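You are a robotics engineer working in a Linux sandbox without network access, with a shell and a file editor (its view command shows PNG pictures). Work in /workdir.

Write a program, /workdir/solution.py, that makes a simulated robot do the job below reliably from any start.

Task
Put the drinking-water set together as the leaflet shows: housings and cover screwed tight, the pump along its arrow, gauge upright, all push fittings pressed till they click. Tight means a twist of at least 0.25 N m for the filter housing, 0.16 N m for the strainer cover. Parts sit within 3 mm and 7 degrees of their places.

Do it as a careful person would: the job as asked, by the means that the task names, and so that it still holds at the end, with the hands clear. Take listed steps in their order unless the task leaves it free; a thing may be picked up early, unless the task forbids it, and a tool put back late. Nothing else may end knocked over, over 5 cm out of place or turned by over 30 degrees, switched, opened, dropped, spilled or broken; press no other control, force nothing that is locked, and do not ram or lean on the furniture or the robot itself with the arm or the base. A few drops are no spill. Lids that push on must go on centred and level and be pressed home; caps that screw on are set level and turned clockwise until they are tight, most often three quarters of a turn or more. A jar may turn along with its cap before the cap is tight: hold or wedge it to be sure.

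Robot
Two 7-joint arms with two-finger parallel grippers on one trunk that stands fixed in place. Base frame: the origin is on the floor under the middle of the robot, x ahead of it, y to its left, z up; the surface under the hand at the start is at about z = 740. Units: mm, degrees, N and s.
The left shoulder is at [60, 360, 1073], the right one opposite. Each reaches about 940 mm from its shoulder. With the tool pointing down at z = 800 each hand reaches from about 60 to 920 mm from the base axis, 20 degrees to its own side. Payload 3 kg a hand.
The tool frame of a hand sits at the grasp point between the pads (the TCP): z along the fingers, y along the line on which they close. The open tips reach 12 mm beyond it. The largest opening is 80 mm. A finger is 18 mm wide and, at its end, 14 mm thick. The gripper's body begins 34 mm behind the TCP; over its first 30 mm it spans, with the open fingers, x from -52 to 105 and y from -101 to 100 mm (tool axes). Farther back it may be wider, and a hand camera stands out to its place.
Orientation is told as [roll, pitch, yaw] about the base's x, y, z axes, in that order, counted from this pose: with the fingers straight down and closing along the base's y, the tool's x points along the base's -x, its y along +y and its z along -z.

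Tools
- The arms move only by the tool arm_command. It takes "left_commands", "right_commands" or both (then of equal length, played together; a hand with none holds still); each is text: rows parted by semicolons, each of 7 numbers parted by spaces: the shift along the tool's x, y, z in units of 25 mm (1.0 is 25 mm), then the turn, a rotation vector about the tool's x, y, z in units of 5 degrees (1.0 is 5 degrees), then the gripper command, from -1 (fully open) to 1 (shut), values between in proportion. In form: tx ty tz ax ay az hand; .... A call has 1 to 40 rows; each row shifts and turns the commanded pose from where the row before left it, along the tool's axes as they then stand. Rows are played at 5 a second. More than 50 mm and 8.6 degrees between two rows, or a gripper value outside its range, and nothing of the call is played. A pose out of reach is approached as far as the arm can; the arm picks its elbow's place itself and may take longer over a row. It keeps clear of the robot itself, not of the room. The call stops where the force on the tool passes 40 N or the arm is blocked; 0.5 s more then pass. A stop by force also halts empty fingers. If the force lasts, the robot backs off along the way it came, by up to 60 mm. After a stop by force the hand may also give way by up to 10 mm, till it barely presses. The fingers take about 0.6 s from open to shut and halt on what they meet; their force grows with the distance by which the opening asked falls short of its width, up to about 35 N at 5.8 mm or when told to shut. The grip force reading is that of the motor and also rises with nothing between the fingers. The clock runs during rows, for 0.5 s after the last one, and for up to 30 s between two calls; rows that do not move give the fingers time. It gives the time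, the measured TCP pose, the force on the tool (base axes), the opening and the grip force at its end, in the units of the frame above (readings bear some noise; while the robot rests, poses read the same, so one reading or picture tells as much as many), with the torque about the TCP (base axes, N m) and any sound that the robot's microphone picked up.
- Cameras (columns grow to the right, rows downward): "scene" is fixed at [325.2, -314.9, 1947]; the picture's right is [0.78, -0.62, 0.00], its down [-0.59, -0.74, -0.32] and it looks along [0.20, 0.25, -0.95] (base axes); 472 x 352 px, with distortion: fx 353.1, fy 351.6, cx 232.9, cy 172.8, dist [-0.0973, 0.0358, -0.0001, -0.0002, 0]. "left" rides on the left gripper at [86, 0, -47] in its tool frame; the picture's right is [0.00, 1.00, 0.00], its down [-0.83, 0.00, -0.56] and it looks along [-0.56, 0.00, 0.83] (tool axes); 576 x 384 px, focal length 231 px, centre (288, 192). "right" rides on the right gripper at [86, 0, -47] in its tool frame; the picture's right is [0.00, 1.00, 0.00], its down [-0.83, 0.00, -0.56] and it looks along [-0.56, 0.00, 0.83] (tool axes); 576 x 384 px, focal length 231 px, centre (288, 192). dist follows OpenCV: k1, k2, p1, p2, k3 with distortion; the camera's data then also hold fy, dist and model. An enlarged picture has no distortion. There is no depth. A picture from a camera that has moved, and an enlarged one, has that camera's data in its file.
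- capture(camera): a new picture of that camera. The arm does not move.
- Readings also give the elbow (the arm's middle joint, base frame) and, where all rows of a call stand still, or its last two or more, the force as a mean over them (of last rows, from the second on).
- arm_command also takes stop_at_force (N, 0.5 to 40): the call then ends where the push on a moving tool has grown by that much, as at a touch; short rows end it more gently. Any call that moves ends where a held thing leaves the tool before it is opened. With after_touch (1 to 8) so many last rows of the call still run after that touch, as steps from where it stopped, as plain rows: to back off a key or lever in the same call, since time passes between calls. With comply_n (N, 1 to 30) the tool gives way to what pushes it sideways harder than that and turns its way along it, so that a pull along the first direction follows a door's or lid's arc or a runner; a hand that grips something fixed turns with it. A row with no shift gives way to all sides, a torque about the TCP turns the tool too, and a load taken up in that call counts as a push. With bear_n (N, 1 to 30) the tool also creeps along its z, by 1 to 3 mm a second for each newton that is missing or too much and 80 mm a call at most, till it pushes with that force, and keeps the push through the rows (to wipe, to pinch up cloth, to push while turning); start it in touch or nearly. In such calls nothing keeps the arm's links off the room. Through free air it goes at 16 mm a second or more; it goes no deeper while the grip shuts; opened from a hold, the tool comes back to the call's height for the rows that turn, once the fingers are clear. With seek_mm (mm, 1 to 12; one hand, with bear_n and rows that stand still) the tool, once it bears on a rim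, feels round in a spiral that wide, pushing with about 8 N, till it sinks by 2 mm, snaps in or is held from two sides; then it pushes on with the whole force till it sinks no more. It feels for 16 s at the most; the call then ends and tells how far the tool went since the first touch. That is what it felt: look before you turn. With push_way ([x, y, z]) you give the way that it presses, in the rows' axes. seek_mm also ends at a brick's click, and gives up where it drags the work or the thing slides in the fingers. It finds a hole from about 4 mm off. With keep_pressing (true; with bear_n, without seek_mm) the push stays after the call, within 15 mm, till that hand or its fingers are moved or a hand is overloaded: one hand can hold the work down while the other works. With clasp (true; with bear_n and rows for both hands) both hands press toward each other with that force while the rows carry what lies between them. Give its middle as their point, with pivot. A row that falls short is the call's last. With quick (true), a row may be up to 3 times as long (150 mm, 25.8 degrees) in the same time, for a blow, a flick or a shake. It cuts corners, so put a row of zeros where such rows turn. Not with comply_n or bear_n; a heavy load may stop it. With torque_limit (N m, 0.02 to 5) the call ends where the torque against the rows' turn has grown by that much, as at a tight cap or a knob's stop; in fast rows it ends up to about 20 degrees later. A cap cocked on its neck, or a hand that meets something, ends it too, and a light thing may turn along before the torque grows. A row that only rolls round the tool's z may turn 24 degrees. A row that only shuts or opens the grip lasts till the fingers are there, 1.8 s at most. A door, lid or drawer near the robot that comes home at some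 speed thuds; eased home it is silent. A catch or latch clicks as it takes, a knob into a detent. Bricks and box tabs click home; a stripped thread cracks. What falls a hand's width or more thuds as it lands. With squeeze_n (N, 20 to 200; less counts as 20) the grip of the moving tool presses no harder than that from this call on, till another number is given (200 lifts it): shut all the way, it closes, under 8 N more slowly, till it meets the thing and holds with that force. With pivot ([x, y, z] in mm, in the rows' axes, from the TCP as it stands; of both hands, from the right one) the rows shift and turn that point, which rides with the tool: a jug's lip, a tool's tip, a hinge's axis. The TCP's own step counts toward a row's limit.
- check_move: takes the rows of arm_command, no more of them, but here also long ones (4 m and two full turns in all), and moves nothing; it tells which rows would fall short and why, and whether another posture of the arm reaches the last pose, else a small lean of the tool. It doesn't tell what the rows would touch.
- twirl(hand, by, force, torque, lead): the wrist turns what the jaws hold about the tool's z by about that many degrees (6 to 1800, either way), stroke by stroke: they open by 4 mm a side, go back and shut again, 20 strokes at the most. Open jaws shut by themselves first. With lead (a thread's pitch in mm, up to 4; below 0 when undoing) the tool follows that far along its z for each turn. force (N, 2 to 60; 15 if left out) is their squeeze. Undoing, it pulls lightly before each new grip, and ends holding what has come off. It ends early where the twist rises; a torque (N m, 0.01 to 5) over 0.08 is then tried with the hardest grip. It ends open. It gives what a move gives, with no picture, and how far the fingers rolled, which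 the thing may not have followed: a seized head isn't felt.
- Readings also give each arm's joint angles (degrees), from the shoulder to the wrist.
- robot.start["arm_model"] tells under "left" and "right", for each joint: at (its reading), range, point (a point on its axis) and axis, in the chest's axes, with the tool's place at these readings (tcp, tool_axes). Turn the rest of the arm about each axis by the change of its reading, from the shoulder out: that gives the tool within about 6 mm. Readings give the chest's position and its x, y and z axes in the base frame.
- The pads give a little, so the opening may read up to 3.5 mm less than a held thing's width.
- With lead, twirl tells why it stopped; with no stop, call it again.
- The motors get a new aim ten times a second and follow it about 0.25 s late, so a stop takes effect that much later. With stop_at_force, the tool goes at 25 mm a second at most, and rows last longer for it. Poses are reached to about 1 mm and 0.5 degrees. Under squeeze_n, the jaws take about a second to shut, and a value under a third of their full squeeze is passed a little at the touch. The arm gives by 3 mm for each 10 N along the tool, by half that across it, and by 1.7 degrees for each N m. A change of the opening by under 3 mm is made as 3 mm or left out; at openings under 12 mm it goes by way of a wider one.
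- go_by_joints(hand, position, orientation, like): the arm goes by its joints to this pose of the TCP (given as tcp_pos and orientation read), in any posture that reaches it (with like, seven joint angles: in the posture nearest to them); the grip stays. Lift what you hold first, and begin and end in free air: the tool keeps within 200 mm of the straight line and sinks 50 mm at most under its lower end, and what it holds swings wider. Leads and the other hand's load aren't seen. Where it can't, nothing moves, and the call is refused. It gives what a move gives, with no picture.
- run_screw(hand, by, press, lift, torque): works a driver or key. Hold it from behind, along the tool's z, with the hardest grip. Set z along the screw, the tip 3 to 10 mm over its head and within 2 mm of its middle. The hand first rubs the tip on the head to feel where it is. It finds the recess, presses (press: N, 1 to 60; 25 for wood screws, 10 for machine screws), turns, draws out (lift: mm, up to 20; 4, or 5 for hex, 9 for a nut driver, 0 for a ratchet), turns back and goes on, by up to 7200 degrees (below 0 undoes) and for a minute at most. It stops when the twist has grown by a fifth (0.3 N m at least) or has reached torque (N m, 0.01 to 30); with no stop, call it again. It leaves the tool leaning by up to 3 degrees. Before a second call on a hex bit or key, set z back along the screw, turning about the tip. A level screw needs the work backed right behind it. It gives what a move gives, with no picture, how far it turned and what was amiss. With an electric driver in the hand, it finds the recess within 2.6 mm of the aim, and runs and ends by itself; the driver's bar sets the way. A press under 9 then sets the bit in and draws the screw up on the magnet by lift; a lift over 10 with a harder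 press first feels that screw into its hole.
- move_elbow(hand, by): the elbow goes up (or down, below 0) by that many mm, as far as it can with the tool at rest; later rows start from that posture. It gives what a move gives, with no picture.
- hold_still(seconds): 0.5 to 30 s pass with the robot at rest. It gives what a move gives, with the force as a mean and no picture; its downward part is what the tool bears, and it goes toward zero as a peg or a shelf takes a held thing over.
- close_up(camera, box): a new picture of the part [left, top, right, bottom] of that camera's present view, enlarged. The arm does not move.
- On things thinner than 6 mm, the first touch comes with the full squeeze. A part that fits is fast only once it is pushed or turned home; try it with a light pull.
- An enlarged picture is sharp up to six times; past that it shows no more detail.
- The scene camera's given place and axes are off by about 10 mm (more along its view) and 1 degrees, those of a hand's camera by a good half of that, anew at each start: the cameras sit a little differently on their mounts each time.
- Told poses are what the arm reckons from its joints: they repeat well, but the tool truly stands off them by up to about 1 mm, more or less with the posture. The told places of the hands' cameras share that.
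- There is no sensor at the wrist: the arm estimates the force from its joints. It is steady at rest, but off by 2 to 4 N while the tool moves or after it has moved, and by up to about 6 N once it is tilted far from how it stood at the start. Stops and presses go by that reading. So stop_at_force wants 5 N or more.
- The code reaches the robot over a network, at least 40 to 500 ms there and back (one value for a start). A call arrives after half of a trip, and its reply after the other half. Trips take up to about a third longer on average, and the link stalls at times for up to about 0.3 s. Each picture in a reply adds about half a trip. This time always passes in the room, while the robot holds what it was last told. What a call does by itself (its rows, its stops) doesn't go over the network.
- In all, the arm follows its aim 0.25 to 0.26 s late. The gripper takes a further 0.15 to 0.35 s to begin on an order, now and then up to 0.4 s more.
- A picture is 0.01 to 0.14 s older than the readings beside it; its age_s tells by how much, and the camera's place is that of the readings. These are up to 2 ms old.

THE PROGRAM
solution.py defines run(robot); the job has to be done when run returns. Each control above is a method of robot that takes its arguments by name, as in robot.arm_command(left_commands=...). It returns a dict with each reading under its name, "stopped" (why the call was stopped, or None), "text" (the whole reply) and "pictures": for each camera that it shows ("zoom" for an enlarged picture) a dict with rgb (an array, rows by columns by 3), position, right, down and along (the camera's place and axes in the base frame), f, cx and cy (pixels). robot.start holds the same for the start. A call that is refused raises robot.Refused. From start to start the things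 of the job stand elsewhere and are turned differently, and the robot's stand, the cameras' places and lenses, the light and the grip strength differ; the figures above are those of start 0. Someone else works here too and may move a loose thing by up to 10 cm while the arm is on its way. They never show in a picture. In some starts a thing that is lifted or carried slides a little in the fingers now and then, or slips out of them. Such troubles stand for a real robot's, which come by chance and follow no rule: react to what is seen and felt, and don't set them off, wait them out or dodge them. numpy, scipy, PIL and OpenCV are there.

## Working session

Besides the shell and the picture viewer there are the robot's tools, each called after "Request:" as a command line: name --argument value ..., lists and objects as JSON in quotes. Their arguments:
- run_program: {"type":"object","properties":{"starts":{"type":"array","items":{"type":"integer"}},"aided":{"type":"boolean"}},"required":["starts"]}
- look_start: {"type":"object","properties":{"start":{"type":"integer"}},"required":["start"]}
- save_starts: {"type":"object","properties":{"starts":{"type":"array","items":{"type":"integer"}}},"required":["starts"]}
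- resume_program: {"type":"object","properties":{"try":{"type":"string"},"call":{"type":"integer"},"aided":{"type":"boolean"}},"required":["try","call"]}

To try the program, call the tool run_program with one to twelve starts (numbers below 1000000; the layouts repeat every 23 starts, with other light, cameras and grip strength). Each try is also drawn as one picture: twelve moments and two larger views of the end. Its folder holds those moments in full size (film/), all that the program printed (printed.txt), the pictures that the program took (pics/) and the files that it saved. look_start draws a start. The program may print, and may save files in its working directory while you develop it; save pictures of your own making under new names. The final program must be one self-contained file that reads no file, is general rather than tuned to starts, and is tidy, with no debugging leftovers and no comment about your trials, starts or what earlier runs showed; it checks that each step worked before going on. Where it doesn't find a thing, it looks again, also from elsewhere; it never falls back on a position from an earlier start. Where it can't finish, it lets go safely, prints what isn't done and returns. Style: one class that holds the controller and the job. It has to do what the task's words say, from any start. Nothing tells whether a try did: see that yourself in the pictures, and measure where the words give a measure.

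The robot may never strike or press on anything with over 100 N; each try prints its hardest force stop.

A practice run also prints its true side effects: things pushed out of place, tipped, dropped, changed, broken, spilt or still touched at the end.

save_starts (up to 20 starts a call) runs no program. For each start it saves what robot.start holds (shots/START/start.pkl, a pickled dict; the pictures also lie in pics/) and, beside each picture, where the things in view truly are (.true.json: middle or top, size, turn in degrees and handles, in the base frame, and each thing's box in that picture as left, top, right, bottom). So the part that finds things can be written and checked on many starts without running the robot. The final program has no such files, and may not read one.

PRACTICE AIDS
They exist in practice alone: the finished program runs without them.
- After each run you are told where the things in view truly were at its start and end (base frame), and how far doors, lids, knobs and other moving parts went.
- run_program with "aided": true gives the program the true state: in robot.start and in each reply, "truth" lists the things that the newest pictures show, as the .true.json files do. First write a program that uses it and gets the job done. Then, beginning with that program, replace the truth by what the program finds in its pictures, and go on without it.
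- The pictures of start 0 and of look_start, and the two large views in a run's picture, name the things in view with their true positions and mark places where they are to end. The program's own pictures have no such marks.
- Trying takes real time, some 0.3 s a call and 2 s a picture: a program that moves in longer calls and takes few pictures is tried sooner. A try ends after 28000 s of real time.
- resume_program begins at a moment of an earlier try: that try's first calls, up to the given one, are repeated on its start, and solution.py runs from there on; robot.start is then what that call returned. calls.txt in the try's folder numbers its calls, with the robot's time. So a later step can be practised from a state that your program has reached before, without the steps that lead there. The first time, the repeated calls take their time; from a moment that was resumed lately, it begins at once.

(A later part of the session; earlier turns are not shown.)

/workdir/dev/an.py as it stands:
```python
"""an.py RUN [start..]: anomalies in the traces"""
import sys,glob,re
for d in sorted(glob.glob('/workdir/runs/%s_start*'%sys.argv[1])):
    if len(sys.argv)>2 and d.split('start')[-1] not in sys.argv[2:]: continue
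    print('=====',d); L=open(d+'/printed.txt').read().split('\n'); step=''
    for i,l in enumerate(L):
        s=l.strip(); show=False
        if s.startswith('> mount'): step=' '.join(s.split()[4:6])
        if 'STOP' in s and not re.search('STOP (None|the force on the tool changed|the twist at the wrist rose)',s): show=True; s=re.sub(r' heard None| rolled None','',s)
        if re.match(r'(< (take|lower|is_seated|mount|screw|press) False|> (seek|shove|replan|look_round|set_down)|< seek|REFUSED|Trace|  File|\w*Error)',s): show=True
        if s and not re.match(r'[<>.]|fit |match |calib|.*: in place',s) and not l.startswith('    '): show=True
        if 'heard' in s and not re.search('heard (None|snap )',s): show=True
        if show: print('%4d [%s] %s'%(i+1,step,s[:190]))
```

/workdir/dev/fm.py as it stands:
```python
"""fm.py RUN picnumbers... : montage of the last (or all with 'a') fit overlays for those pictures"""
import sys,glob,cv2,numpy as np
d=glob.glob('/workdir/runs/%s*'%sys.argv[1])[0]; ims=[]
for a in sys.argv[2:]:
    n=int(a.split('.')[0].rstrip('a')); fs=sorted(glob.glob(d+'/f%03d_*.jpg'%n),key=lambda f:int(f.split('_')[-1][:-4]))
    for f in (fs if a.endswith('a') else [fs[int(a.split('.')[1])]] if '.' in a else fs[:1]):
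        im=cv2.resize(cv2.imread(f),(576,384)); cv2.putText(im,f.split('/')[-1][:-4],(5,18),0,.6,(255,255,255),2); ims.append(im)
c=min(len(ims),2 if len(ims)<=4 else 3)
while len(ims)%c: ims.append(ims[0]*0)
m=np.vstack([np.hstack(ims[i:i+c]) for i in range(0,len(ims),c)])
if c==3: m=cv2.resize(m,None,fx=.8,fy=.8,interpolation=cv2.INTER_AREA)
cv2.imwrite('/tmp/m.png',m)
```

Request:
run_program --starts '[1,4,6,8,9,10]'

```text
start 1: the program ran to its end; ended at 1756 s after 927 calls; force stops 0; side effects: none; picture: runs/039_start1/film.png
truly, at the start (base frame, mm): seal ring middle [564.0, 360.0, 750.0], turned -104.0 degrees; white cartridge middle [521.0, -33.0, 775.0], turned -39.0 degrees; seal ring middle [651.0, 338.0, 750.0], turned -104.0 degrees; black cartridge middle [657.0, 172.0, 775.0], turned -168.0 degrees; seal ring middle [738.0, 315.0, 750.0], turned -104.0 degrees; orange cartridge middle [523.0, 68.0, 775.0], turned 119.0 degrees; strainer mesh middle [827.0, 278.0, 757.0], turned 40.0 degrees; filter housing middle [797.0, -226.0, 768.0], turned 49.0 degrees; filter housing middle [740.0, -538.0, 768.0], turned 88.0 degrees; filter housing middle [764.0, 163.0, 768.0], turned -162.0 degrees; strainer cover middle [575.0, 204.0, 760.0], turned -115.0 degrees; water pump middle [851.0, -485.0, 765.0], turned -174.0 degrees; link pipe middle [514.0, -238.0, 748.0], turned 122.0 degrees; blue hose tail middle [806.0, -332.0, 749.0], turned -98.0 degrees; link pipe middle [702.0, -404.0, 748.0], turned 16.0 degrees; green hose tail middle [437.0, -349.0, 749.0], turned 107.0 degrees
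truly, at the end (base frame, mm): seal ring middle [713.0, -100.0, 766.0], turned 91.0 degrees; white cartridge middle [713.0, -12.0, 819.0], turned -16.0 degrees; seal ring middle [713.0, -188.0, 766.0], turned 66.0 degrees; black cartridge middle [712.0, -100.0, 819.0], turned 75.0 degrees; seal ring middle [712.0, -11.0, 766.0], turned -169.0 degrees; orange cartridge middle [712.0, -188.0, 819.0], turned 87.0 degrees; strainer mesh middle [625.0, 37.0, 795.0], turned 9.0 degrees; filter housing middle [712.0, -188.0, 821.0], turned -70.0 degrees; filter housing middle [712.0, -12.0, 821.0], turned -65.0 degrees; filter housing middle [712.0, -100.0, 821.0], turned -155.0 degrees; strainer cover middle [625.0, 37.0, 792.0], turned 93.0 degrees; water pump middle [625.0, -100.0, 789.0], turned -90.0 degrees; link pipe middle [625.0, -156.0, 820.0], turned 90.0 degrees; blue hose tail middle [712.0, 52.0, 794.0], turned -15.0 degrees; link pipe middle [625.0, -45.0, 820.0], turned 90.0 degrees; green hose tail middle [712.0, -252.0, 794.0], turned -163.0 degrees
> press t=1679 c=883 
    fit pic105 plate score 0.61 n115 [ 0.2  1.   0.1  0.  -0.  -0. ]
    . arm_command {'stop_at_force': 6} c=891 t=1694.2 tcp [ 712.7 -252.   830.7] F [-0.6  1.   1.9] w 0.0 heard None rolled None STOP the force on the tool changed by as much as was 
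    . arm_command {'bear_n': 16, 'push_way': [-0.003490651415223732, 0.0034906301489807754, 0.9999878153526975]} c=892 t=1696.6 tcp [ 713.6 -251.3  830.4] F [-2.7  0.1 16.3] w 0.0 heard None rolled None STOP None
    . arm_command {'bear_n': 24, 'push_way': [-0.0, -0.005235963831419579, 0.999986292247427]} c=893 t=1699.0 tcp [ 712.8 -252.   829.5] F [-8.5  0.  23.4] w 0.0 heard snap rolled None STOP None
  < press True
< mount True
green hose tail: in place
> mount t=1700 c=894 16 gauge
  > bring t=1700 c=894 gauge right 0>0 mode 142 cost 1.0 last True from [ 587.4 -592.3  740. ] ax[  0.  -0. 100.] yaw105 to [ 624.8 -240.9  774.6] ax[  0.   0. 100.] yaw-0
      fit pic106  score 0.66 n326 [-0.8  0.6  1.6 -0.   0.1 -1.8]
      fit pic106  score 0.66 n326 [ 0.1 -0.1  0.3 -0.   0.  -1.2]
      . arm_command {'squeeze_n': 200} c=903 t=1718.2 tcp [ 586.4 -591.7  775. ] F [-0.6 -1.1  2.7] w 36.9 heard None rolled None STOP None
    < take True [ 586.7 -591.8  741.9] ax[  0.   0. 100.] yaw103 w 36.9
    fit pic107  score 0.64 n274 [-0.3  0.1  2.2  0.  -0.2  0. ]
    fit pic107  score 0.64 n274 [-0.4  0.1  2.3 -0.  -0.3  0.1]
    fit pic107 plate score 0.52 n358 [-0.  -0.6  0.9  0.   0.  -0.1]
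    < lower True off [ 0.4  0.5 -2.3] F [1.6 1.8 3.2]
      fit pic108  score 0.77 n325 [ 0.3  0.4 -1.3  0.1 -0.1 -0.6]
      fit pic108  score 0.77 n325 [ 0.   0.  -0.1  0.  -0.1 -0.8]
    < is_seated True [ 0.4 -0.1  2.6]
  < bring True
  > press t=1735 c=914 
    fit pic109 plate score 0.41 n565 [-0.3 -0.2  0.2  0.   0.  -0. ]
    . arm_command {'stop_at_force': 6} c=922 t=1745.8 tcp [ 624.6 -241.4  823.8] F [-0.7  1.5  1.6] w 0.0 heard None rolled None STOP the force on the tool changed by as much as was 
    . arm_command {'bear_n': 16, 'push_way': [0.001745328365898309, -0.005235955856592641, 0.9999847691815925]} c=923 t=1748.2 tcp [ 625.1 -241.1  823.3] F [-6.8  0.2 15.7] w 0.0 heard None rolled None STOP None
    . arm_command {'bear_n': 24, 'push_way': [4.336808689942018e-19, -0.0052359638314195805, 0.999986292247427]} c=924 t=1750.5 tcp [ 624.5 -241.   822.4] F [-9.5 -0.9 22.3] w 0.0 heard snap rolled None STOP None
  < press True
< mount True
gauge: in place
the set is together
cpu 62 calls 927

start 4: the program ran to its end; ended at 3096 s after 1587 calls; force stops 30, the hardest at 83 N; side effects: none; picture: runs/039_start4/film.png
truly, at the start (base frame, mm): seal ring middle [617.0, 395.0, 750.0], turned -86.0 degrees; white cartridge middle [504.0, 344.0, 775.0], turned 174.0 degrees; seal ring middle [707.0, 401.0, 750.0], turned -86.0 degrees; black cartridge middle [481.0, -42.0, 775.0], turned 144.0 degrees; seal ring middle [797.0, 407.0, 750.0], turned -86.0 degrees; orange cartridge middle [774.0, 115.0, 775.0], turned 67.0 degrees; strainer mesh middle [687.0, 284.0, 757.0], turned -107.0 degrees; filter housing middle [875.0, -382.0, 768.0], turned -104.0 degrees; filter housing middle [762.0, -288.0, 768.0], turned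 3.0 degrees; filter housing middle [866.0, 267.0, 768.0], turned 36.0 degrees; strainer cover middle [541.0, 0.0, 760.0], turned 89.0 degrees; water pump middle [710.0, -511.0, 765.0], turned 84.0 degrees; link pipe middle [446.0, -287.0, 748.0], turned 172.0 degrees; blue hose tail middle [787.0, -542.0, 749.0], turned 7.0 degrees; link pipe middle [689.0, -380.0, 748.0], turned 124.0 degrees; green hose tail middle [573.0, -182.0, 749.0], turned 164.0 degrees
truly, at the end (base frame, mm): seal ring middle [713.0, 39.0, 771.0], turned 46.0 degrees; white cartridge middle [712.0, 39.0, 819.0], turned 105.0 degrees; seal ring middle [712.0, 39.0, 766.0], turned 76.0 degrees; black cartridge middle [712.0, -50.0, 819.0], turned 21.0 degrees; seal ring middle [712.0, 38.0, 776.0], turned -39.0 degrees; orange cartridge middle [712.0, -138.0, 819.0], turned 39.0 degrees; strainer mesh middle [625.0, 88.0, 795.0], turned -127.0 degrees; filter housing middle [712.0, -138.0, 821.0], turned 110.0 degrees; filter housing middle [712.0, -50.0, 828.0], turned 15.0 degrees; filter housing middle [712.0, 38.0, 831.0], turned -160.0 degrees; strainer cover middle [625.0, 87.0, 792.0], turned 75.0 degrees; water pump middle [625.0, -50.0, 789.0], turned -90.0 degrees; link pipe middle [625.0, 6.0, 820.0], turned 90.0 degrees; blue hose tail middle [712.0, 102.0, 794.0], turned -15.0 degrees; link pipe middle [625.0, -105.0, 820.0], turned 90.0 degrees; green hose tail middle [712.0, -202.0, 794.0], turned -148.0 degrees
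6  830.1] F [-6.1  0.  23.8] w 0.0 heard snap rolled None STOP None
  < press True
< mount True
green hose tail: in place
> mount t=3030 c=1547 16 gauge
  > bring t=3030 c=1547 gauge right 0>0 mode 146 cost 0.5 last True from [ 549.6 -556.7  740. ] ax[ -0.  -0. 100.] yaw160 to [ 625.6 -189.6  773.3] ax[  0.  -0. 100.] yaw-0
      fit pic239  score 0.63 n325 [-1.2  0.4  1.2 -0.1  0.  -2.3]
      fit pic239  score 0.71 n324 [ 0.1  0.1  0.1 -0.  -0.  -3.3]
    < take False [ 548.5 -556.3  741.4] ax[ -0.   0. 100.] yaw129 w 58.2
  < bring False
  > bring t=3038 c=1552 gauge right 18h>18h mode 169 cost 0.9 last True from [ 548.5 -556.3  741.4] ax[ -0.   0. 100.] yaw129 to [ 625.6 -189.6  773.3] ax[  0.  -0. 100.] yaw-0
      fit pic240  score 0.72 n322 [ 1.  -0.2 -0.3 -0.   0.  -0.8]
      fit pic240  score 0.72 n323 [ 0.   0.  -0.   0.  -0.  -3.7]
      . arm_command {'squeeze_n': 200} c=1560 t=3052.2 tcp [ 548.9 -555.6  774.9] F [2.  0.5 1.5] w 37.4 heard None rolled None STOP None
    < take True [ 549.5 -556.5  741. ] ax[ -0.   0. 100.] yaw129 w 37.4
    fit pic241  score 0.68 n260 [-0.4 -0.8 -0.1  0.1 -0.2 -0. ]
    fit pic241  score 0.68 n259 [-0.4 -0.8 -0.1  0.1 -0.2 -0.1]
    fit pic241 plate score 0.67 n87 [-0.3 -0.3 -0.  -0.  -0.  -0. ]
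      . arm_command {'stop_at_force': 7} c=1569 t=3066.9 tcp [ 625.9 -189.6  806.4] F [0.7 1.1 1.9] w 37.4 heard None rolled None STOP the force on the tool changed by as much as was 
    < lower True off [-0.3 -0.  -0.8] F [0.7 1.1 1.9]
      fit pic242  score 0.83 n322 [-0.2  0.1  0.1 -0.2 -0.1 -0.3]
      fit pic242  score 0.82 n322 [-0.  -0.  -0.  -0.1  0.  -1.2]
    < is_seated True [-0.4 -0.3  3. ]
  < bring True
  > press t=3071 c=1573 
    fit pic243 plate score 0.53 n565 [-0.4 -0.7  0.8  0.  -0.  -0.1]
    . arm_command {'stop_at_force': 6} c=1582 t=3085.4 tcp [ 624.7 -190.2  824.3] F [0.8 1.6 0.6] w 0.0 heard None rolled None STOP the force on the tool changed by as much as was 
    . arm_command {'bear_n': 16, 'push_way': [0.0034906514152237326, -0.0017453177327606364, 0.9999923845803574]} c=1583 t=3087.8 tcp [ 625.  -190.1  824. ] F [-5.3 -0.4 15.5] w 0.0 heard None rolled None STOP None
    . arm_command {'bear_n': 24, 'push_way': [0.001745328365898309, -0.0, 0.9999984769132878]} c=1584 t=3090.2 tcp [ 624.5 -190.   823.1] F [-12.1  -0.5  25.3] w 0.0 heard snap rolled None STOP None
  < press True
< mount True
gauge: in place
not done: seal ring, seal ring, filter housing, filter housing
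cpu 127 calls 1587

start 6: the program ran to its end; ended at 1489 s after 858 calls; force stops 0; side effects: none; picture: runs/039_start6/film.png
truly, at the start (base frame, mm): seal ring middle [586.0, 433.0, 750.0], turned -105.0 degrees; white cartridge middle [947.0, 375.0, 775.0], turned -104.0 degrees; seal ring middle [673.0, 409.0, 750.0], turned -105.0 degrees; black cartridge middle [550.0, 22.0, 775.0], turned -155.0 degrees; seal ring middle [760.0, 386.0, 750.0], turned -105.0 degrees; orange cartridge middle [606.0, 311.0, 775.0], turned 165.0 degrees; strainer mesh middle [758.0, 237.0, 757.0], turned 131.0 degrees; filter housing middle [875.0, 75.0, 768.0], turned -86.0 degrees; filter housing middle [804.0, -265.0, 768.0], turned 75.0 degrees; filter housing middle [835.0, 302.0, 768.0], turned 5.0 degrees; strainer cover middle [425.0, 178.0, 760.0], turned -83.0 degrees; water pump middle [456.0, -301.0, 765.0], turned 152.0 degrees; link pipe middle [496.0, -388.0, 748.0], turned -7.0 degrees; blue hose tail middle [724.0, -392.0, 749.0], turned -69.0 degrees; link pipe middle [470.0, -127.0, 748.0], turned 168.0 degrees; green hose tail middle [508.0, -52.0, 749.0], turned -29.0 degrees
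truly, at the end (base frame, mm): seal ring middle [762.0, 0.0, 771.0], turned -169.0 degrees; white cartridge middle [763.0, 87.0, 819.0], turned -63.0 degrees; seal ring middle [761.0, 88.0, 766.0], turned -154.0 degrees; black cartridge middle [763.0, 0.0, 819.0], turned 115.0 degrees; seal ring middle [763.0, -1.0, 766.0], turned -78.0 degrees; orange cartridge middle [762.0, -89.0, 819.0], turned 25.0 degrees; filter housing middle [762.0, 88.0, 821.0], turned -60.0 degrees; filter housing middle [762.0, 0.0, 826.0], turned 112.0 degrees; filter housing middle [762.0, -88.0, 822.0], turned -162.0 degrees; strainer cover middle [675.0, 137.0, 792.0], turned 91.0 degrees; water pump middle [675.0, 0.0, 789.0], turned -90.0 degrees; link pipe middle [675.0, 55.0, 820.0], turned 90.0 degrees; blue hose tail middle [762.0, 152.0, 794.0], turned -1.0 degrees; link pipe middle [675.0, -56.0, 820.0], turned 90.0 degrees; green hose tail middle [762.0, -152.0, 794.0], turned 179.0 degrees; pressure gauge middle [675.0, -140.0, 790.0], turned -89.0 degrees
nd {'bear_n': 24, 'push_way': [0.003490651415223732, -0.012216926405097306, 0.9999192777729158]} c=817 t=1424.8 tcp [ 762.8 -150.9  828.7] F [-4.1 -1.7 23.8] w 0.0 heard snap rolled None STOP None
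  < press True
< mount True
green hose tail: in place
> mount t=1426 c=818 16 gauge
  > bring t=1426 c=818 gauge right 50h>50h mode 243 cost 3.2 last True from [ 939.6 -319.5  740.5] ax[  0.  -0. 100.] yaw-124 to [ 674.3 -139.6  773.5] ax[  0.   0. 100.] yaw-0
      fit pic113  score 0.50 n281 [-2.3  0.1 -0.6  0.   0.   0.3]
      fit pic113  score 0.60 n281 [-0.   0.  -0.2  0.   0.  -2.9]
    < take False [ 937.3 -319.4  739.8] ax[  0.  -0. 100.] yaw-89 w 58.3
  < bring False
  > bring t=1436 c=823 gauge right 34h>34h mode 205 cost 2.7 last True from [ 937.3 -319.4  739.8] ax[  0.  -0. 100.] yaw-89 to [ 674.3 -139.6  773.5] ax[  0.   0. 100.] yaw-0
      fit pic114  score 0.59 n295 [ 0.3 -0.4  0.4 -0.  -0.  -0.2]
      fit pic114  score 0.59 n295 [ 0.  -0.   0.1 -0.  -0.  -2.8]
      . arm_command {'squeeze_n': 200} c=832 t=1446.8 tcp [ 937.9 -320.3  775.4] F [ 2.4 -0.1  0.3] w 36.9 heard None rolled None STOP None
    < take True [ 937.6 -319.8  740.3] ax[  0.  -0. 100.] yaw-89 w 36.9
    REFUSED go_by_joints it found no way there; nothing moved
    fit pic115  score 0.72 n265 [ 0.9  0.5  0.1 -0.   0.   0.1]
    fit pic115  score 0.72 n265 [ 0.9  0.5  0.1 -0.   0.   0.3]
    fit pic115 plate score 0.77 n51 [ 0.9 -1.  -0.4  0.   0.   0. ]
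    < lower True off [-0.1  0.3 -1.4] F [ 2.7 -0.9  2.9]
      fit pic116  score 0.79 n316 [-0.4 -0.6 -0.1  0.2  0.1 -0.5]
      fit pic116  score 0.80 n316 [-0.   0.  -0.   0.1 -0.   0.2]
    < is_seated True [ 0.5 -1.5  2.5]
  < bring True
  > press t=1468 c=846 
    fit pic117 plate score 0.47 n584 [-0.2  0.2  0.4  0.   0.1 -0.1]
    . arm_command {'stop_at_force': 6} c=853 t=1479.2 tcp [ 674.6 -139.3  823.1] F [ 2.  -1.7  1.5] w 0.0 heard None rolled None STOP the force on the tool changed by as much as was 
    . arm_command {'bear_n': 16, 'push_way': [-0.0017453283658983095, -0.005235955856592641, 0.9999847691815926]} c=854 t=1481.4 tcp [ 674.8 -139.1  822.8] F [-2.  -3.4 15.2] w 0.0 heard None rolled None STOP None
    . arm_command {'bear_n': 24, 'push_way': [2.168404344971009e-19, -0.0034906514152237326, 0.9999939076577905]} c=855 t=1483.6 tcp [ 674.  -139.1  821.7] F [-8.3 -5.7 23.6] w 0.0 heard snap rolled None STOP None
  < press True
< mount True
gauge: in place
not done: seal ring, filter housing
cpu 46 calls 858

start 8: the program ran to its end; ended at 2229 s after 1330 calls; force stops 29, the hardest at 77 N; side effects: none; picture: runs/039_start8/film.png
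truly, at the start (base frame, mm): seal ring middle [681.0, 264.0, 750.0], turned -81.0 degrees; white cartridge middle [758.0, 123.0, 775.0], turned -131.0 degrees; seal ring middle [770.0, 278.0, 750.0], turned -81.0 degrees; black cartridge middle [606.0, -14.0, 775.0], turned 31.0 degrees; seal ring middle [859.0, 293.0, 750.0], turned -81.0 degrees; orange cartridge middle [445.0, 220.0, 775.0], turned 97.0 degrees; strainer mesh middle [591.0, -180.0, 757.0], turned -69.0 degrees; filter housing middle [867.0, -398.0, 768.0], turned -73.0 degrees; filter housing middle [662.0, -693.0, 768.0], turned 139.0 degrees; filter housing middle [595.0, 105.0, 768.0], turned 103.0 degrees; strainer cover middle [879.0, -90.0, 760.0], turned 112.0 degrees; water pump middle [436.0, -285.0, 765.0], turned 63.0 degrees; link pipe middle [500.0, -80.0, 748.0], turned 155.0 degrees; blue hose tail middle [488.0, -516.0, 749.0], turned 125.0 degrees; link pipe middle [909.0, -588.0, 748.0], turned -86.0 degrees; green hose tail middle [550.0, -253.0, 749.0], turned 98.0 degrees
truly, at the end (base frame, mm): white cartridge middle [762.0, -63.0, 819.0], turned 147.0 degrees; seal ring middle [762.0, -63.0, 771.0], turned -100.0 degrees; black cartridge middle [762.0, -149.0, 819.0], turned 33.0 degrees; seal ring middle [762.0, -150.0, 766.0], turned -109.0 degrees; orange cartridge middle [761.0, -238.0, 819.0], turned 34.0 degrees; strainer mesh middle [676.0, -14.0, 795.0], turned 8.0 degrees; filter housing middle [762.0, -150.0, 828.0], turned -108.0 degrees; filter housing middle [762.0, -238.0, 821.0], turned -159.0 degrees; filter housing middle [762.0, -62.0, 826.0], turned 98.0 degrees; strainer cover middle [675.0, -13.0, 792.0], turned 41.0 degrees; water pump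 middle [675.0, -150.0, 789.0], turned -90.0 degrees; link pipe middle [675.0, -95.0, 820.0], turned 90.0 degrees; blue hose tail middle [762.0, 2.0, 794.0], turned -8.0 degrees; link pipe middle [675.0, -206.0, 820.0], turned 90.0 degrees; green hose tail middle [762.0, -302.0, 794.0], turned -165.0 degrees; pressure gauge middle [675.0, -290.0, 790.0], turned -87.0 degrees
e 0.69 n82 [-0.6 -0.6 -0.1  0.   0.   0. ]
    . arm_command {'stop_at_force': 6} c=1288 t=2169.7 tcp [ 762.1 -302.   831. ] F [0.8 1.6 0.1] w 0.0 heard None rolled None STOP the force on the tool changed by as much as was 
    . arm_command {'bear_n': 16, 'push_way': [-0.0, -0.0034906514152237317, 0.9999939076577902]} c=1289 t=2172.1 tcp [ 762.5 -301.8  830.7] F [-2.   1.5 15.7] w 0.0 heard None rolled None STOP None
    . arm_command {'bear_n': 24, 'push_way': [-4.336808689942018e-19, -0.006981260297961551, 0.9999756307053946]} c=1290 t=2174.3 tcp [ 762.4 -301.6  829.8] F [-6.9  0.7 23.8] w 0.0 heard snap rolled None STOP None
  < press True
< mount True
green hose tail: in place
> mount t=2175 c=1291 16 gauge
  > bring t=2175 c=1291 gauge right 0>0 mode 144 cost 0.5 last True from [ 742.9 -436.9  740.8] ax[  0.   0. 100.] yaw128 to [ 675.3 -289.8  773.5] ax[  0.  -0. 100.] yaw0
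      fit pic152  score 0.75 n325 [-1.9  0.6  0.3 -0.1 -0.1 -0.4]
      fit pic152  score 0.75 n326 [ 0.1 -0.   0.  -0.  -0.1  0.2]
      . arm_command {'squeeze_n': 200} c=1305 t=2195.8 tcp [ 741.4 -436.6  774.5] F [ 0.4 -2.2 -0.7] w 36.8 heard None rolled None STOP None
    < take True [ 741.1 -436.3  741.1] ax[ -0.   0. 100.] yaw128 w 36.8
    fit pic153  score 0.64 n265 [-0.6 -0.2 -0.5 -0.2  0.1 -0. ]
    fit pic153  score 0.64 n264 [-0.6 -0.2 -0.4 -0.3  0.1 -0.1]
    fit pic153 plate score 0.56 n222 [-0.3 -0.6  0.6  0.   0.   0.1]
    < lower True off [ 0.1  0.6 -1.5] F [ 1.8  1.4 -0.4]
      fit pic154  score 0.77 n325 [ 0.7  0.6 -0.6  0.1 -0.   0.1]
      fit pic154  score 0.76 n325 [ 0.   0.   0.   0.  -0.  -0.8]
    < is_seated True [0.4 0.1 3. ]
  < bring True
  > press t=2211 c=1317 
    fit pic155 plate score 0.52 n471 [-0.8 -0.5  0.4  0.   0.   0. ]
    . arm_command {'stop_at_force': 6} c=1325 t=2219.6 tcp [ 675.  -290.3  824. ] F [-2.2  1.6 -1.4] w 0.0 heard None rolled None STOP the force on the tool changed by as much as was 
    . arm_command {'bear_n': 16, 'push_way': [-0.003490651415223732, -0.0034906301489807763, 0.9999878153526975]} c=1326 t=2221.8 tcp [ 675.1 -290.3  823.7] F [-8.1 -0.4 15.7] w 0.0 heard None rolled None STOP None
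    . arm_command {'bear_n': 24, 'push_way': [-0.0017453283658983086, 0.001745325707611866, 0.9999969538288952]} c=1327 t=2223.9 tcp [ 674.7 -290.3  822.7] F [-14.1  -0.9  24.3] w 0.0 heard snap rolled None STOP None
  < press True
< mount True
gauge: in place
not done: seal ring, filter housing, filter housing
cpu 114 calls 1330

start 9: the program ran to its end; ended at 1806 s after 1068 calls; force stops 0; side effects: none; picture: runs/039_start9/film.png
truly, at the start (base frame, mm): seal ring middle [502.0, 344.0, 750.0], turned -84.0 degrees; white cartridge middle [823.0, 114.0, 775.0], turned 50.0 degrees; seal ring middle [592.0, 353.0, 750.0], turned -84.0 degrees; black cartridge middle [448.0, 420.0, 775.0], turned -97.0 degrees; seal ring middle [681.0, 362.0, 750.0], turned -84.0 degrees; orange cartridge middle [642.0, 187.0, 775.0], turned 45.0 degrees; strainer mesh middle [531.0, 11.0, 757.0], turned -178.0 degrees; filter housing middle [795.0, -279.0, 768.0], turned -1.0 degrees; filter housing middle [731.0, -467.0, 768.0], turned -26.0 degrees; filter housing middle [851.0, 257.0, 768.0], turned -47.0 degrees; strainer cover middle [862.0, 380.0, 760.0], turned 101.0 degrees; water pump middle [809.0, -133.0, 765.0], turned 105.0 degrees; link pipe middle [458.0, -538.0, 748.0], turned -13.0 degrees; blue hose tail middle [364.0, -390.0, 749.0], turned 106.0 degrees; link pipe middle [442.0, -180.0, 748.0], turned -105.0 degrees; green hose tail middle [730.0, -243.0, 749.0], turned -104.0 degrees
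truly, at the end (base frame, mm): seal ring middle [712.0, -50.0, 771.0], turned 120.0 degrees; white cartridge middle [713.0, 38.0, 819.0], turned 89.0 degrees; seal ring middle [713.0, -50.0, 766.0], turned 120.0 degrees; black cartridge middle [712.0, -50.0, 819.0], turned 150.0 degrees; seal ring middle [711.0, 38.0, 766.0], turned -164.0 degrees; orange cartridge middle [712.0, -139.0, 819.0], turned -59.0 degrees; filter housing middle [712.0, -138.0, 821.0], turned -82.0 degrees; filter housing middle [712.0, -50.0, 826.0], turned 154.0 degrees; filter housing middle [712.0, 38.0, 821.0], turned -138.0 degrees; strainer cover middle [625.0, 87.0, 792.0], turned 60.0 degrees; water pump middle [625.0, -50.0, 789.0], turned -90.0 degrees; link pipe middle [625.0, 5.0, 820.0], turned 90.0 degrees; blue hose tail middle [712.0, 102.0, 794.0], turned -10.0 degrees; link pipe middle [625.0, -106.0, 820.0], turned 90.0 degrees; green hose tail middle [758.0, -318.0, 749.0], turned 67.0 degrees; pressure gauge middle [625.0, -190.0, 790.0], turned -89.0 degrees
 -0.] yaw-21 to [ 711.7 -201.8  774.1] ax[  0.  -0. 100.] yaw105
      fit pic187  score 0.27 n319 [ 0.6  0.5  0.2 -0.   0.  -0.5]
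      > seek t=1743 c=1029 green hose tail
looking for the green hose tail
        > look_round t=1743 c=1029 [ 779.4 -327.1  740. ]
        match green hose tail 0.59 0.40 True [ 779.2 -327.1  749.2] ax[-92.  39.  -0.] yaw-22
      < seek False [ 779.2 -327.1  749.2] ax[-92.  39.  -0.] yaw-22
    < take False [ 779.2 -327.1  749.2] ax[-92.  39.  -0.] yaw-22 w 79.5
  < bring False
< mount False
> mount t=1755 c=1035 16 gauge
  > bring t=1755 c=1035 gauge right 0>0 mode 142 cost 1.1 last True from [ 683.7 -324.3  740.8] ax[  0.   0. 100.] yaw167 to [ 624.7 -189.7  774.2] ax[  0.  -0. 100.] yaw-0
      fit pic190  score 0.63 n326 [-1.2 -0.6  1.1  0.  -0.1 -1.5]
      fit pic190  score 0.63 n325 [ 0.1  0.1  0.2  0.  -0.1 -1.1]
      . arm_command {'squeeze_n': 200} c=1044 t=1772.5 tcp [ 682.6 -325.3  774.4] F [ 0.2 -0.3 -0.3] w 37.0 heard None rolled None STOP None
    < take True [ 682.7 -324.8  742.1] ax[ -0.  -0. 100.] yaw166 w 37.0
    fit pic191  score 0.57 n265 [-0.2  0.9 -0.5  0.5 -0.2  0. ]
    fit pic191  score 0.58 n262 [-0.2  0.9 -0.5  0.6 -0.2  0. ]
    fit pic191 plate score 0.43 n386 [-0.6 -0.5  1.   0.   0.  -0. ]
      . arm_command {'stop_at_force': 7} c=1051 t=1785.4 tcp [ 625.4 -190.   805.4] F [-0.1 -0.3  2.2] w 37.0 heard None rolled None STOP the force on the tool changed by as much as was 
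    < lower True off [ 0.6  0.8 -1.7] F [-0.1 -0.3  2.2]
      fit pic192  score 0.77 n325 [ 0.7  0.6 -0.7  0.  -0.  -0.3]
      fit pic192  score 0.77 n325 [ 0.   0.  -0.  -0.  -0.  -0.7]
    < is_seated True [0.2 0.1 3.2]
  < bring True
  > press t=1789 c=1055 
    fit pic193 plate score 0.53 n606 [-1.1 -0.6  0.7  0.  -0.  -0.1]
    . arm_command {'stop_at_force': 6} c=1063 t=1797.5 tcp [ 623.8 -190.4  823.9] F [ 0.4 -0.8  2.3] w 0.0 heard None rolled None STOP the force on the tool changed by as much as was 
    . arm_command {'bear_n': 16, 'push_way': [-0.0, -0.0034906514152237317, 0.9999939076577902]} c=1064 t=1799.7 tcp [ 624.4 -190.   823.4] F [-2.  -1.4 15.7] w 0.0 heard None rolled None STOP None
    . arm_command {'bear_n': 24, 'push_way': [0.0034906514152237317, -0.0, 0.9999939076577902]} c=1065 t=1801.9 tcp [ 624.  -190.2  822.4] F [-8.2 -2.9 23.2] w 0.0 heard snap rolled None STOP None
  < press True
< mount True
gauge: in place
not done: seal ring, seal ring, filter housing, green hose tail
cpu 93 calls 1068

start 10: the program ran to its end; ended at 154 s after 72 calls; force stops 0; side effects: none; picture: runs/039_start10/film.png
truly, at the start (base frame, mm): seal ring middle [573.0, 207.0, 750.0], turned -107.0 degrees; white cartridge middle [482.0, -79.0, 775.0], turned -10.0 degrees; seal ring middle [659.0, 180.0, 750.0], turned -107.0 degrees; black cartridge middle [556.0, -43.0, 775.0], turned -139.0 degrees; seal ring middle [745.0, 154.0, 750.0], turned -107.0 degrees; orange cartridge middle [647.0, 89.0, 775.0], turned -115.0 degrees; strainer mesh middle [913.0, 142.0, 757.0], turned 141.0 degrees; filter housing middle [819.0, -389.0, 768.0], turned -138.0 degrees; filter housing middle [724.0, -609.0, 768.0], turned 143.0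 degrees; filter housing middle [518.0, 351.0, 768.0], turned -117.0 degrees; strainer cover middle [833.0, 224.0, 760.0], turned 101.0 degrees; water pump middle [939.0, -471.0, 765.0], turned -169.0 degrees; link pipe middle [687.0, -383.0, 748.0], turned -12.0 degrees; blue hose tail middle [547.0, -158.0, 749.0], turned 171.0 degrees; link pipe middle [434.0, -523.0, 748.0], turned 143.0 degrees; green hose tail middle [401.0, -193.0, 749.0], turned -27.0 degrees
truly, at the end (base frame, mm): seal ring middle [573.0, 207.0, 750.0], turned -107.0 degrees; white cartridge middle [482.0, -79.0, 775.0], turned -10.0 degrees; seal ring middle [659.0, 180.0, 750.0], turned -107.0 degrees; black cartridge middle [556.0, -43.0, 775.0], turned -139.0 degrees; seal ring middle [745.0, 154.0, 750.0], turned -107.0 degrees; orange cartridge middle [647.0, 89.0, 775.0], turned -115.0 degrees; strainer mesh middle [913.0, 142.0, 757.0], turned 141.0 degrees; filter housing middle [819.0, -389.0, 768.0], turned -138.0 degrees; filter housing middle [724.0, -609.0, 768.0], turned 143.0 degrees; filter housing middle [518.0, 351.0, 768.0], turned -117.0 degrees; strainer cover middle [833.0, 224.0, 760.0], turned 101.0 degrees; water pump middle [930.0, -483.0, 765.0], turned 165.0 degrees; link pipe middle [687.0, -383.0, 748.0], turned -12.0 degrees; blue hose tail middle [547.0, -158.0, 749.0], turned 171.0 degrees; link pipe middle [434.0, -523.0, 748.0], turned 143.0 degrees; green hose tail middle [401.0, -193.0, 749.0], turned -27.0 degrees
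47.6] ax[ -0.   0. 100.] yaw0
    rack [657.5 181.7 740.4] ax[ -0.  -0. 100.] yaw163
    pump [ 938.7 -471.1  739.6] ax[  0.   0. 100.] yaw-79
    black cartridge [556.2 -42.2 739.8] ax[ -0.  -0. 100.] yaw11
    orange cartridge [647.   90.  740.1] ax[ -0.  -0. 100.] yaw21
    link pipe [ 422.3 -538.   748.1] ax[59. 80.  0.] yaw32
    link pipe [ 691.6 -364.4  748. ] ax[-23. -97.  -0.] yaw31
    blue hose tail [ 543.7 -180.9  748.4] ax[16. 99.  0.] yaw84
    green hose tail [ 411.9 -171.6  748.8] ax[-45. -90.   0.] yaw-115
    gauge [ 722.6 -503.2  740.8] ax[  0.  -0. 100.] yaw-125
    white cartridge [482.3 -78.2 739.6] ax[  0.   0. 100.] yaw10
    strainer mesh [914.4 143.6 739.9] ax[ -0.  -0. 100.] yaw-0
    filter housing [ 769.4 -392.2  766.5] ax[100.   4.   0.] yaw1
    filter housing [494.6 305.6 767.3] ax[44. 90.  0.] yaw63
    filter housing [ 764.  -639.   767.8] ax[-79.  61.  -0.] yaw-39
    strainer cover [827.  252.2 760.2] ax[ 18. -98.  -0.] yaw112
> shove t=52 c=28 pump right 38r open 80 by [-7.5 39.3  0. ]
  fit pic14  score 0.40 n659 [-0.7 -0.6  0.1 -0.5 -0.4  0.2]
  fit pic14  score 0.33 n648 [-0.6 -0.7  0.1 -0.5 -0.5  0.2]
  > seek t=88 c=36 pump
looking for the pump
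    > look_round t=88 c=36 [ 931.2 -431.8  740. ]
    match pump 0.64 0.44 True [ 938.8 -442.3  739.6] ax[  0.  -0. 100.] yaw-105
  < seek False [ 938.8 -442.3  739.6] ax[  0.  -0. 100.] yaw-105
< shove [ 938.8 -442.3  739.6] ax[  0.  -0. 100.] yaw-105
> shove t=94 c=41 pump right 38h open 80 by [-10.  -38.7   0. ]
  fit pic17  score 0.54 n609 [ 0.3 -0.3 -0.2 -0.  -0.1  0.1]
  fit pic17  score 0.40 n671 [ 0.2 -0.2 -0.4 -0.  -0.1  0.1]
  > seek t=113 c=48 pump
looking for the pump
    > look_round t=113 c=48 [ 928.7 -481.1  740. ]
    match pump 0.60 0.19 False [ 927.8 -462.6  762.4] ax[-24. -96. -16.] yaw-104
    match pump 0.60 0.09 False [1057.1 -241.9  740. ] ax[  0.  -0. 100.] yaw179
    > look_round t=145 c=67 [1057.1 -241.9  740. ]
there is no room for the hand
> seek t=148 c=68 pump
looking for the pump
  > look_round t=148 c=68 [ 928.7 -481.1  740. ]
  match pump 0.74 0.06 False [1056.1 -219.9  740. ] ax[  0.   0. 100.] yaw-179
  > look_round t=154 c=72 [1056.1 -219.9  740. ]
stopped: there is no room for the hand
not done: seal ring, seal ring, seal ring, white cartridge, black cartridge, orange cartridge, filter housing, filter housing, filter housing, strainer mesh, strainer cover, pump, link pipe, link pipe, blue hose tail, green hose tail, gauge
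cpu 29 calls 72
```

```bash
cd /workdir; python3 dev/an.py 039 6 | cut -c1-170 | head -30; cut -c1-190 runs/039_start6/printed.txt | grep -n "" | sed -n '52,112p'
```

```text
===== /workdir/runs/039_start6
  52 [] > replan_held t=92 c=48 grip off [ 0.6 -0.4  7.7] [-1.1 -0.  -1. ]
  83 [1 seal] > seek t=170 c=107 seal ring
  84 [1 seal] looking for the seal ring
  85 [1 seal] > look_round t=170 c=107 [761.6   0.5 740. ]
  92 [1 seal] < seek True [761.6   0.5 763.7] ax[  0.  -0. 100.] yaw15
  93 [1 seal] < is_seated False [0.2 0.2 0.6]
 109 [2 seal] > seek t=261 c=166 seal ring
 110 [2 seal] looking for the seal ring
 111 [2 seal] > look_round t=261 c=166 [761.6   0.5 740. ]
 118 [2 seal] < seek True [761.6   0.5 763.7] ax[  0.  -0. 100.] yaw15
 119 [2 seal] < mount False
 208 [7 filter] < screw False
 209 [7 filter] < mount False
 216 [8 filter] REFUSED go_by_joints it found no way there; nothing moved
 257 [10 strainer] REFUSED go_by_joints it found no way there; nothing moved
 335 [13 link] > seek t=1229 c=688 link pipe
 336 [13 link] looking for the link pipe
 337 [13 link] > look_round t=1229 c=688 [ 466.2 -145.6  740. ]
 339 [13 link] < seek False [ 392.  -172.1  748.2] ax[18. 98. -0.] yaw179
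 340 [13 link] < take False [ 392.  -172.1  748.2] ax[18. 98. -0.] yaw179 w 80.0
 412 [16 gauge] < take False [ 937.3 -319.4  739.8] ax[  0.  -0. 100.] yaw-89 w 58.3
 419 [16 gauge] REFUSED go_by_joints it found no way there; nothing moved
 436 [16 gauge] not done: seal ring, filter housing
 437 [16 gauge] cpu 46 calls 858
52:  > replan_held t=92 c=48 grip off [ 0.6 -0.4  7.7] [-1.1 -0.  -1. ]
53:  < replan_held False
54:  fit pic18  score 0.59 n357 [ 0.2 -0.2 -0.4 -0.  -0.  -0.1]
55:  fit pic18  score 0.60 n357 [ 0.2 -0.2 -0.5 -0.  -0.  -0.1]
56:    . arm_command {'stop_at_force': 7} c=54 t=101.7 tcp [543.  134.6 841. ] F [-0.2 -1.7  0.2] w 54.7 heard None rolled None STOP the force on the tool changed by as much as was 
57:  < lower True off [0.8 0.4 0.7] F [-0.2 -1.7  0.2]
58:< bring False
59:> mount t=105 c=57 0 seal ring
60:  > bring t=105 c=57 seal ring left 0>0 mode 0 cost 2.3 last True from [672.9 409.5 747.7] ax[  0.   0. 100.] yaw4 to [761.5  88.3 779. ] ax[  0.   0. 100.] yaw-60
61:      fit pic19  score 0.75 n202 [-0.5 -0.2 -0.6  0.  -0.  -0. ]
62:      . arm_command {'squeeze_n': 200} c=67 t=119.5 tcp [672.6 409.2 753.4] F [ 1.2 -1.1  2.9] w 34.0 heard None rolled None STOP None
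63:    < take True [672.5 409.3 747. ] ax[  0.   0. 100.] yaw4 w 34.0
64:    fit pic20  score 0.43 n181 [ 0.4 -0.4  2.  -0.   0.4 -0.1]
65:    fit pic20  score 0.51 n180 [-2.2 -0.3 -1.  -0.1  0.3 -0.1]
66:    fit pic20 plate score 0.50 n303 [-0.5 -0.7 -0.3 -0.   0.   0.1]
67:    < lower True off [-0.  -0.4 -2.8] F [ 0.  -1.5  1.4]
68:      fit pic21  score 0.62 n149 [-0.1  1.   0.3 -0.2 -0.3  0. ]
69:    < is_seated True [-0.5  0.3 -0. ]
70:  < bring True
71:< mount True
72:seal ring: in place
73:> mount t=136 c=80 1 seal ring
74:  > bring t=136 c=80 seal ring left 15h>15h mode 3 cost 2.9 last True from [760.  386.  747.5] ax[  0.   0. 100.] yaw4 to [761.4   0.3 779.1] ax[  0.   0. 100.] yaw15
75:      fit pic22  score 0.71 n201 [-0.2  0.9 -0.4  0.   0.1 -0. ]
76:      . arm_command {'squeeze_n': 200} c=94 t=153.8 tcp [759.9 387.1 754.8] F [0.4 0.3 1.4] w 36.1 heard None rolled None STOP None
77:    < take True [759.9 386.9 747.1] ax[  0.   0. 100.] yaw4 w 36.1
78:    fit pic23  score 0.57 n179 [-0.2 -0.3  0.4 -0.2 -0.2 -0.5]
79:    fit pic23  score 0.58 n180 [-0.3 -0.3  0.5 -0.2 -0.3 -0.8]
80:    fit pic23 plate score 0.58 n296 [-0.1  0.5  0.7 -0.   0.  -0. ]
81:    < lower True off [-0.1  0.  -2.5] F [ 0.7 -1.9  1.5]
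82:      fit pic24  score 0.24 n152 [-1.   1.6  0.8  0.1  0.  -0. ]
83:      > seek t=170 c=107 seal ring
84:looking for the seal ring
85:        > look_round t=170 c=107 [761.6   0.5 740. ]
86:        match seal ring None
87:        match seal ring None
88:        match seal ring None
89:        match seal ring None
90:        match seal ring None
91:        match seal ring None
92:      < seek True [761.6   0.5 763.7] ax[  0.  -0. 100.] yaw15
93:    < is_seated False [0.2 0.2 0.6]
94:  < bring False
95:  > bring t=229 c=142 seal ring left 0>0 mode 1 cost 3.8 last True from [586.  432.9 747.7] ax[ -0.   0. 100.] yaw19 to [761.4   0.3 779.1] ax[  0.   0. 100.] yaw105
96:      fit pic41  score 0.79 n200 [-0.1  0.1 -0.6  0.  -0.   0. ]
97:      . arm_command {'squeeze_n': 200} c=155 t=246.0 tcp [585.6 432.6 753.8] F [ 0.3 -1.   2.4] w 36.1 heard None rolled None STOP None
98:    < take True [586.  433.  747.1] ax[ -0.   0. 100.] yaw19 w 36.1
99:    fit pic42  score 0.54 n179 [-1.5 -0.4 -0.4 -0.1  1.  -0.1]
100:    fit pic42  score 0.39 n181 [-4.3 -0.1  4.2 -0.7  7.  -0.4]
101:    fit pic42 plate score 0.67 n310 [-0.8 -0.6  0.3 -0.   0.   0.1]
102:    < lower True off [ 0.2 -0.1 -2.8] F [ 0.3 -0.9  1.7]
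103:      fit pic43  score 0.56 n151 [-0.4 -0.4  2.4 -0.6  0.6  0. ]
104:    < is_seated True [-1.1 -1.1  2.7]
105:  < bring True
106:< mount True
107:seal ring: in place
108:> mount t=261 c=166 2 seal ring
109:  > seek t=261 c=166 seal ring
110:looking for the seal ring
111:    > look_round t=261 c=166 [761.6   0.5 740. ]
112:    match seal ring None
```

```bash
cd /workdir && python3 dev/fm.py 039_start6 21 23 24 43; for s in 4 8 9; do grep -E -B1 "> seek.*ring" runs/039_start$s/printed.txt | grep fit | head -5; done; ls runs/039_start6/pics | sed -n 1,5p
```

```text
      fit pic20  score 0.18 n135 [-1.6 -1.5  1.5  0.   0.1 -0. ]
      fit pic41  score 0.19 n105 [ 0.4  0.5 -0.4  0.1  0.1 -0. ]
      fit pic21  score 0.22 n151 [-1.4  1.2  0.6  0.2  0.2 -0. ]
      fit pic40  score 0.21 n111 [ 0.7 -0.5 -0.4  0.  -0.1 -0. ]
000_left.json
000_left.png
000_right.json
000_right.png
000_scene.json
```

View /tmp/m.png

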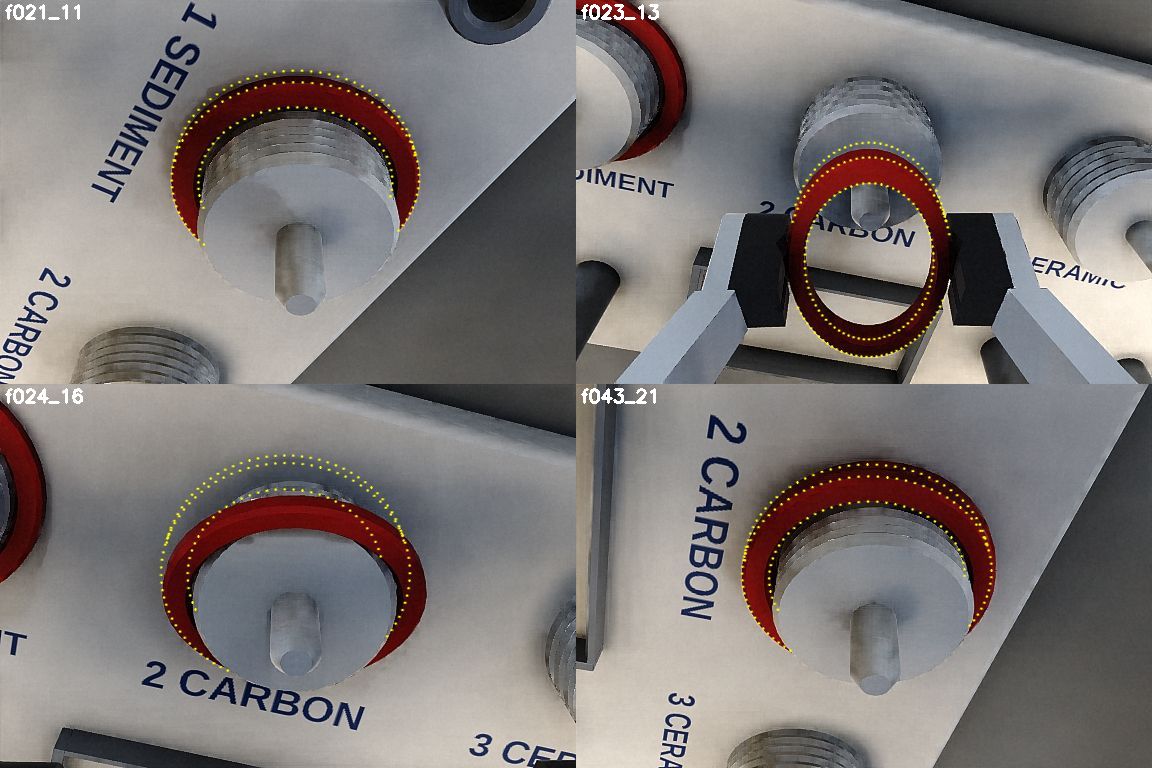

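```bash
cd /workdir && python3 - <<'EOF'
import cv2,glob,numpy as np
ims=[]
for s,ns in ((4,(19,20,41)),(8,(20,21)),(9,(40,))):
    for n in ns:
        f=sorted(glob.glob('runs/039_start%d/f%03d_*.jpg'%(s,n)))[0]; im=cv2.resize(cv2.imread(f),(480,320)); cv2.putText(im,'%d:%d'%(s,n),(5,18),0,.6,(255,255,255),2); ims.append(im)
cv2.imwrite('/tmp/m.png',np.vstack([np.hstack(ims[:3]),np.hstack(ims[3:])]))
EOF
for s in 4 8 9; do grep -E -B12 "> seek.*ring" runs/039_start$s/printed.txt | grep -E "bring|lower|STOP the|take" | head -8| cut -c1-180; done; python3 dev/an.py 039 4 8 | grep -E "STOP" | cut -c1-180 | awk 'NR<8 || NR%8==0'
```

```text
  > bring t=76 c=36 seal ring left 0>0 mode 0 cost 2.3 last True from [707.5 402.1 747. ] ax[  0.   0. 100.] yaw-14 to [712.6  38.4 779.8] ax[  0.  -0. 100.] yaw-75
    < take True [707.2 402.1 746.6] ax[ -0.   0. 100.] yaw-14 w 34.9
    < lower True off [ 0.9  0.1 -1.6] F [-0.5  1.6  4.9]
      . arm_command {'stop_at_force': 7} c=117 t=221.5 tcp [712.2  37.3 789.3] F [ 1.6 -0.7  2.3] w 56.7 heard None rolled None STOP the force on the tool changed by as much as was
    < lower False off [ 0.1 -0.1  5.4] F [ 1.6 -0.7  2.3]
      . arm_command {'stop_at_force': 7} c=130 t=238.3 tcp [712.3  37.1 790. ] F [-0.2 -1.   3.6] w 56.7 heard None rolled None STOP the force on the tool changed by as much as was
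    < lower True off [-0.6 -0.6 -0. ] F [-0.2 -1.   3.6]
    < take True [796.9 408.5 746.6] ax[  0.   0. 100.] yaw10 w 34.4
  > bring t=95 c=52 seal ring left 15h>15h mode 3 cost 2.5 last True from [591.8 353.4 747.5] ax[ -0.   0. 100.] yaw21 to [711.8 -49.8 780.2] ax[  0.  -0. 100.] yaw30
    < take True [591.2 353.4 747.3] ax[ -0.  -0. 100.] yaw21 w 34.2
    < lower True off [-0.1  0.  -2.8] F [ 1.1 -1.4  1.1]
  < bring False
  > bring t=184 c=114 seal ring left 15h>15h mode 3 cost 2.5 last True from [502.1 344.7 747.5] ax[ -0.   0. 100.] yaw21 to [711.8 -49.8 780.2] ax[  0.  -0. 100.] yaw30
    < take True [501.8 344.6 747.4] ax[ -0.  -0. 100.] yaw21 w 35.6
      . arm_command {'stop_at_force': 7} c=134 t=212.2 tcp [712.3 -49.9 791.1] F [ 1.8 -0.6  0.8] w 56.8 heard None rolled None STOP the force on the tool changed by as much as was
    < lower True off [-0.2 -0.4  2.9] F [ 1.8 -0.6  0.8]
 246 [7 filter] . arm_command {} c=501 t=949.8 tcp [715.1 -50.6 963.5] F [ 0.9 -3.5  6.1] w 55.0 STOP the force on the tool passed its limit at 48 N (
 251 [7 filter] . arm_command {} c=508 t=959.5 tcp [712.7 -50.8 963.3] F [-0.4 -2.5  2.7] w 54.8 STOP the force on the tool passed its limit at 40 N (
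 272 [7 filter] . arm_command {} c=570 t=1068.3 tcp [714.1 -51.1 955.8] F [ 0.5 -0.6  3.9] w 54.6 STOP the force on the tool passed its limit at 45 N (
 280 [7 filter] . arm_command {} c=581 t=1082.7 tcp [713.8 -50.6 952.8] F [-1.6 -1.2  4.7] w 54.6 STOP the force on the tool passed its limit at 64 N (
 289 [7 filter] . arm_command {'stop_at_force': 8} c=594 t=1114.5 tcp [713.1 -49.4 952.8] F [ 0.5 -1.4  6. ] w 54.6 STOP the force on the tool passed its limit at 47 N (
 313 [7 filter] . arm_command {} c=628 t=1184.1 tcp [714.2 -51.6 966.6] F [-0.4  0.5  3.8] w 55.9 STOP the force on the tool passed its limit at 40 N (
 321 [7 filter] . arm_command {} c=637 t=1196.2 tcp [714.  -51.7 952.7] F [ 0.2 -1.5  3.8] w 55.2 STOP the force on the tool passed its limit at 64 N (
 330 [7 filter] . arm_command {'stop_at_force': 8} c=650 t=1228.1 tcp [714.7 -52.  952.5] F [ 1.  -0.7  3.6] w 55.2 STOP the force on the tool passed its limit at 40 N (
 442 [7 filter] . arm_command {} c=835 t=1568.9 tcp [714.1 -47.  960. ] F [-0.7  0.5  4.6] w 56.1 STOP the force on the tool passed its limit at 80 N (
 552 [7 filter] . arm_command {} c=978 t=1879.0 tcp [713.9 -52.6 961. ] F [ 1.2 -0.2  0.9] w 54.6 STOP the force on the tool passed its limit at 44 N (
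 209 [7 filter] . arm_command {} c=321 t=505.1 tcp [ 764.1 -152.4  963.1] F [-0.8 -2.7  1.8] w 54.6 STOP the force on the tool passed its limit at 56 N (
 328 [7 filter] . arm_command {} c=488 t=807.3 tcp [ 762.3 -149.9  959.4] F [ 1.8  0.4 -0.5] w 54.6 STOP the force on the tool passed its limit at 48 N (
 431 [7 filter] . arm_command {} c=642 t=1070.8 tcp [ 761.5 -149.2  960.9] F [1.7 1.2 0.6] w 54.6 STOP the force on the tool passed its limit at 40 N (
 543 [7 filter] . arm_command {} c=806 t=1335.2 tcp [ 760.5 -155.4  955.7] F [ 0.6 -2.   3.1] w 55.6 STOP the force on the tool passed its limit at 59 N (
```

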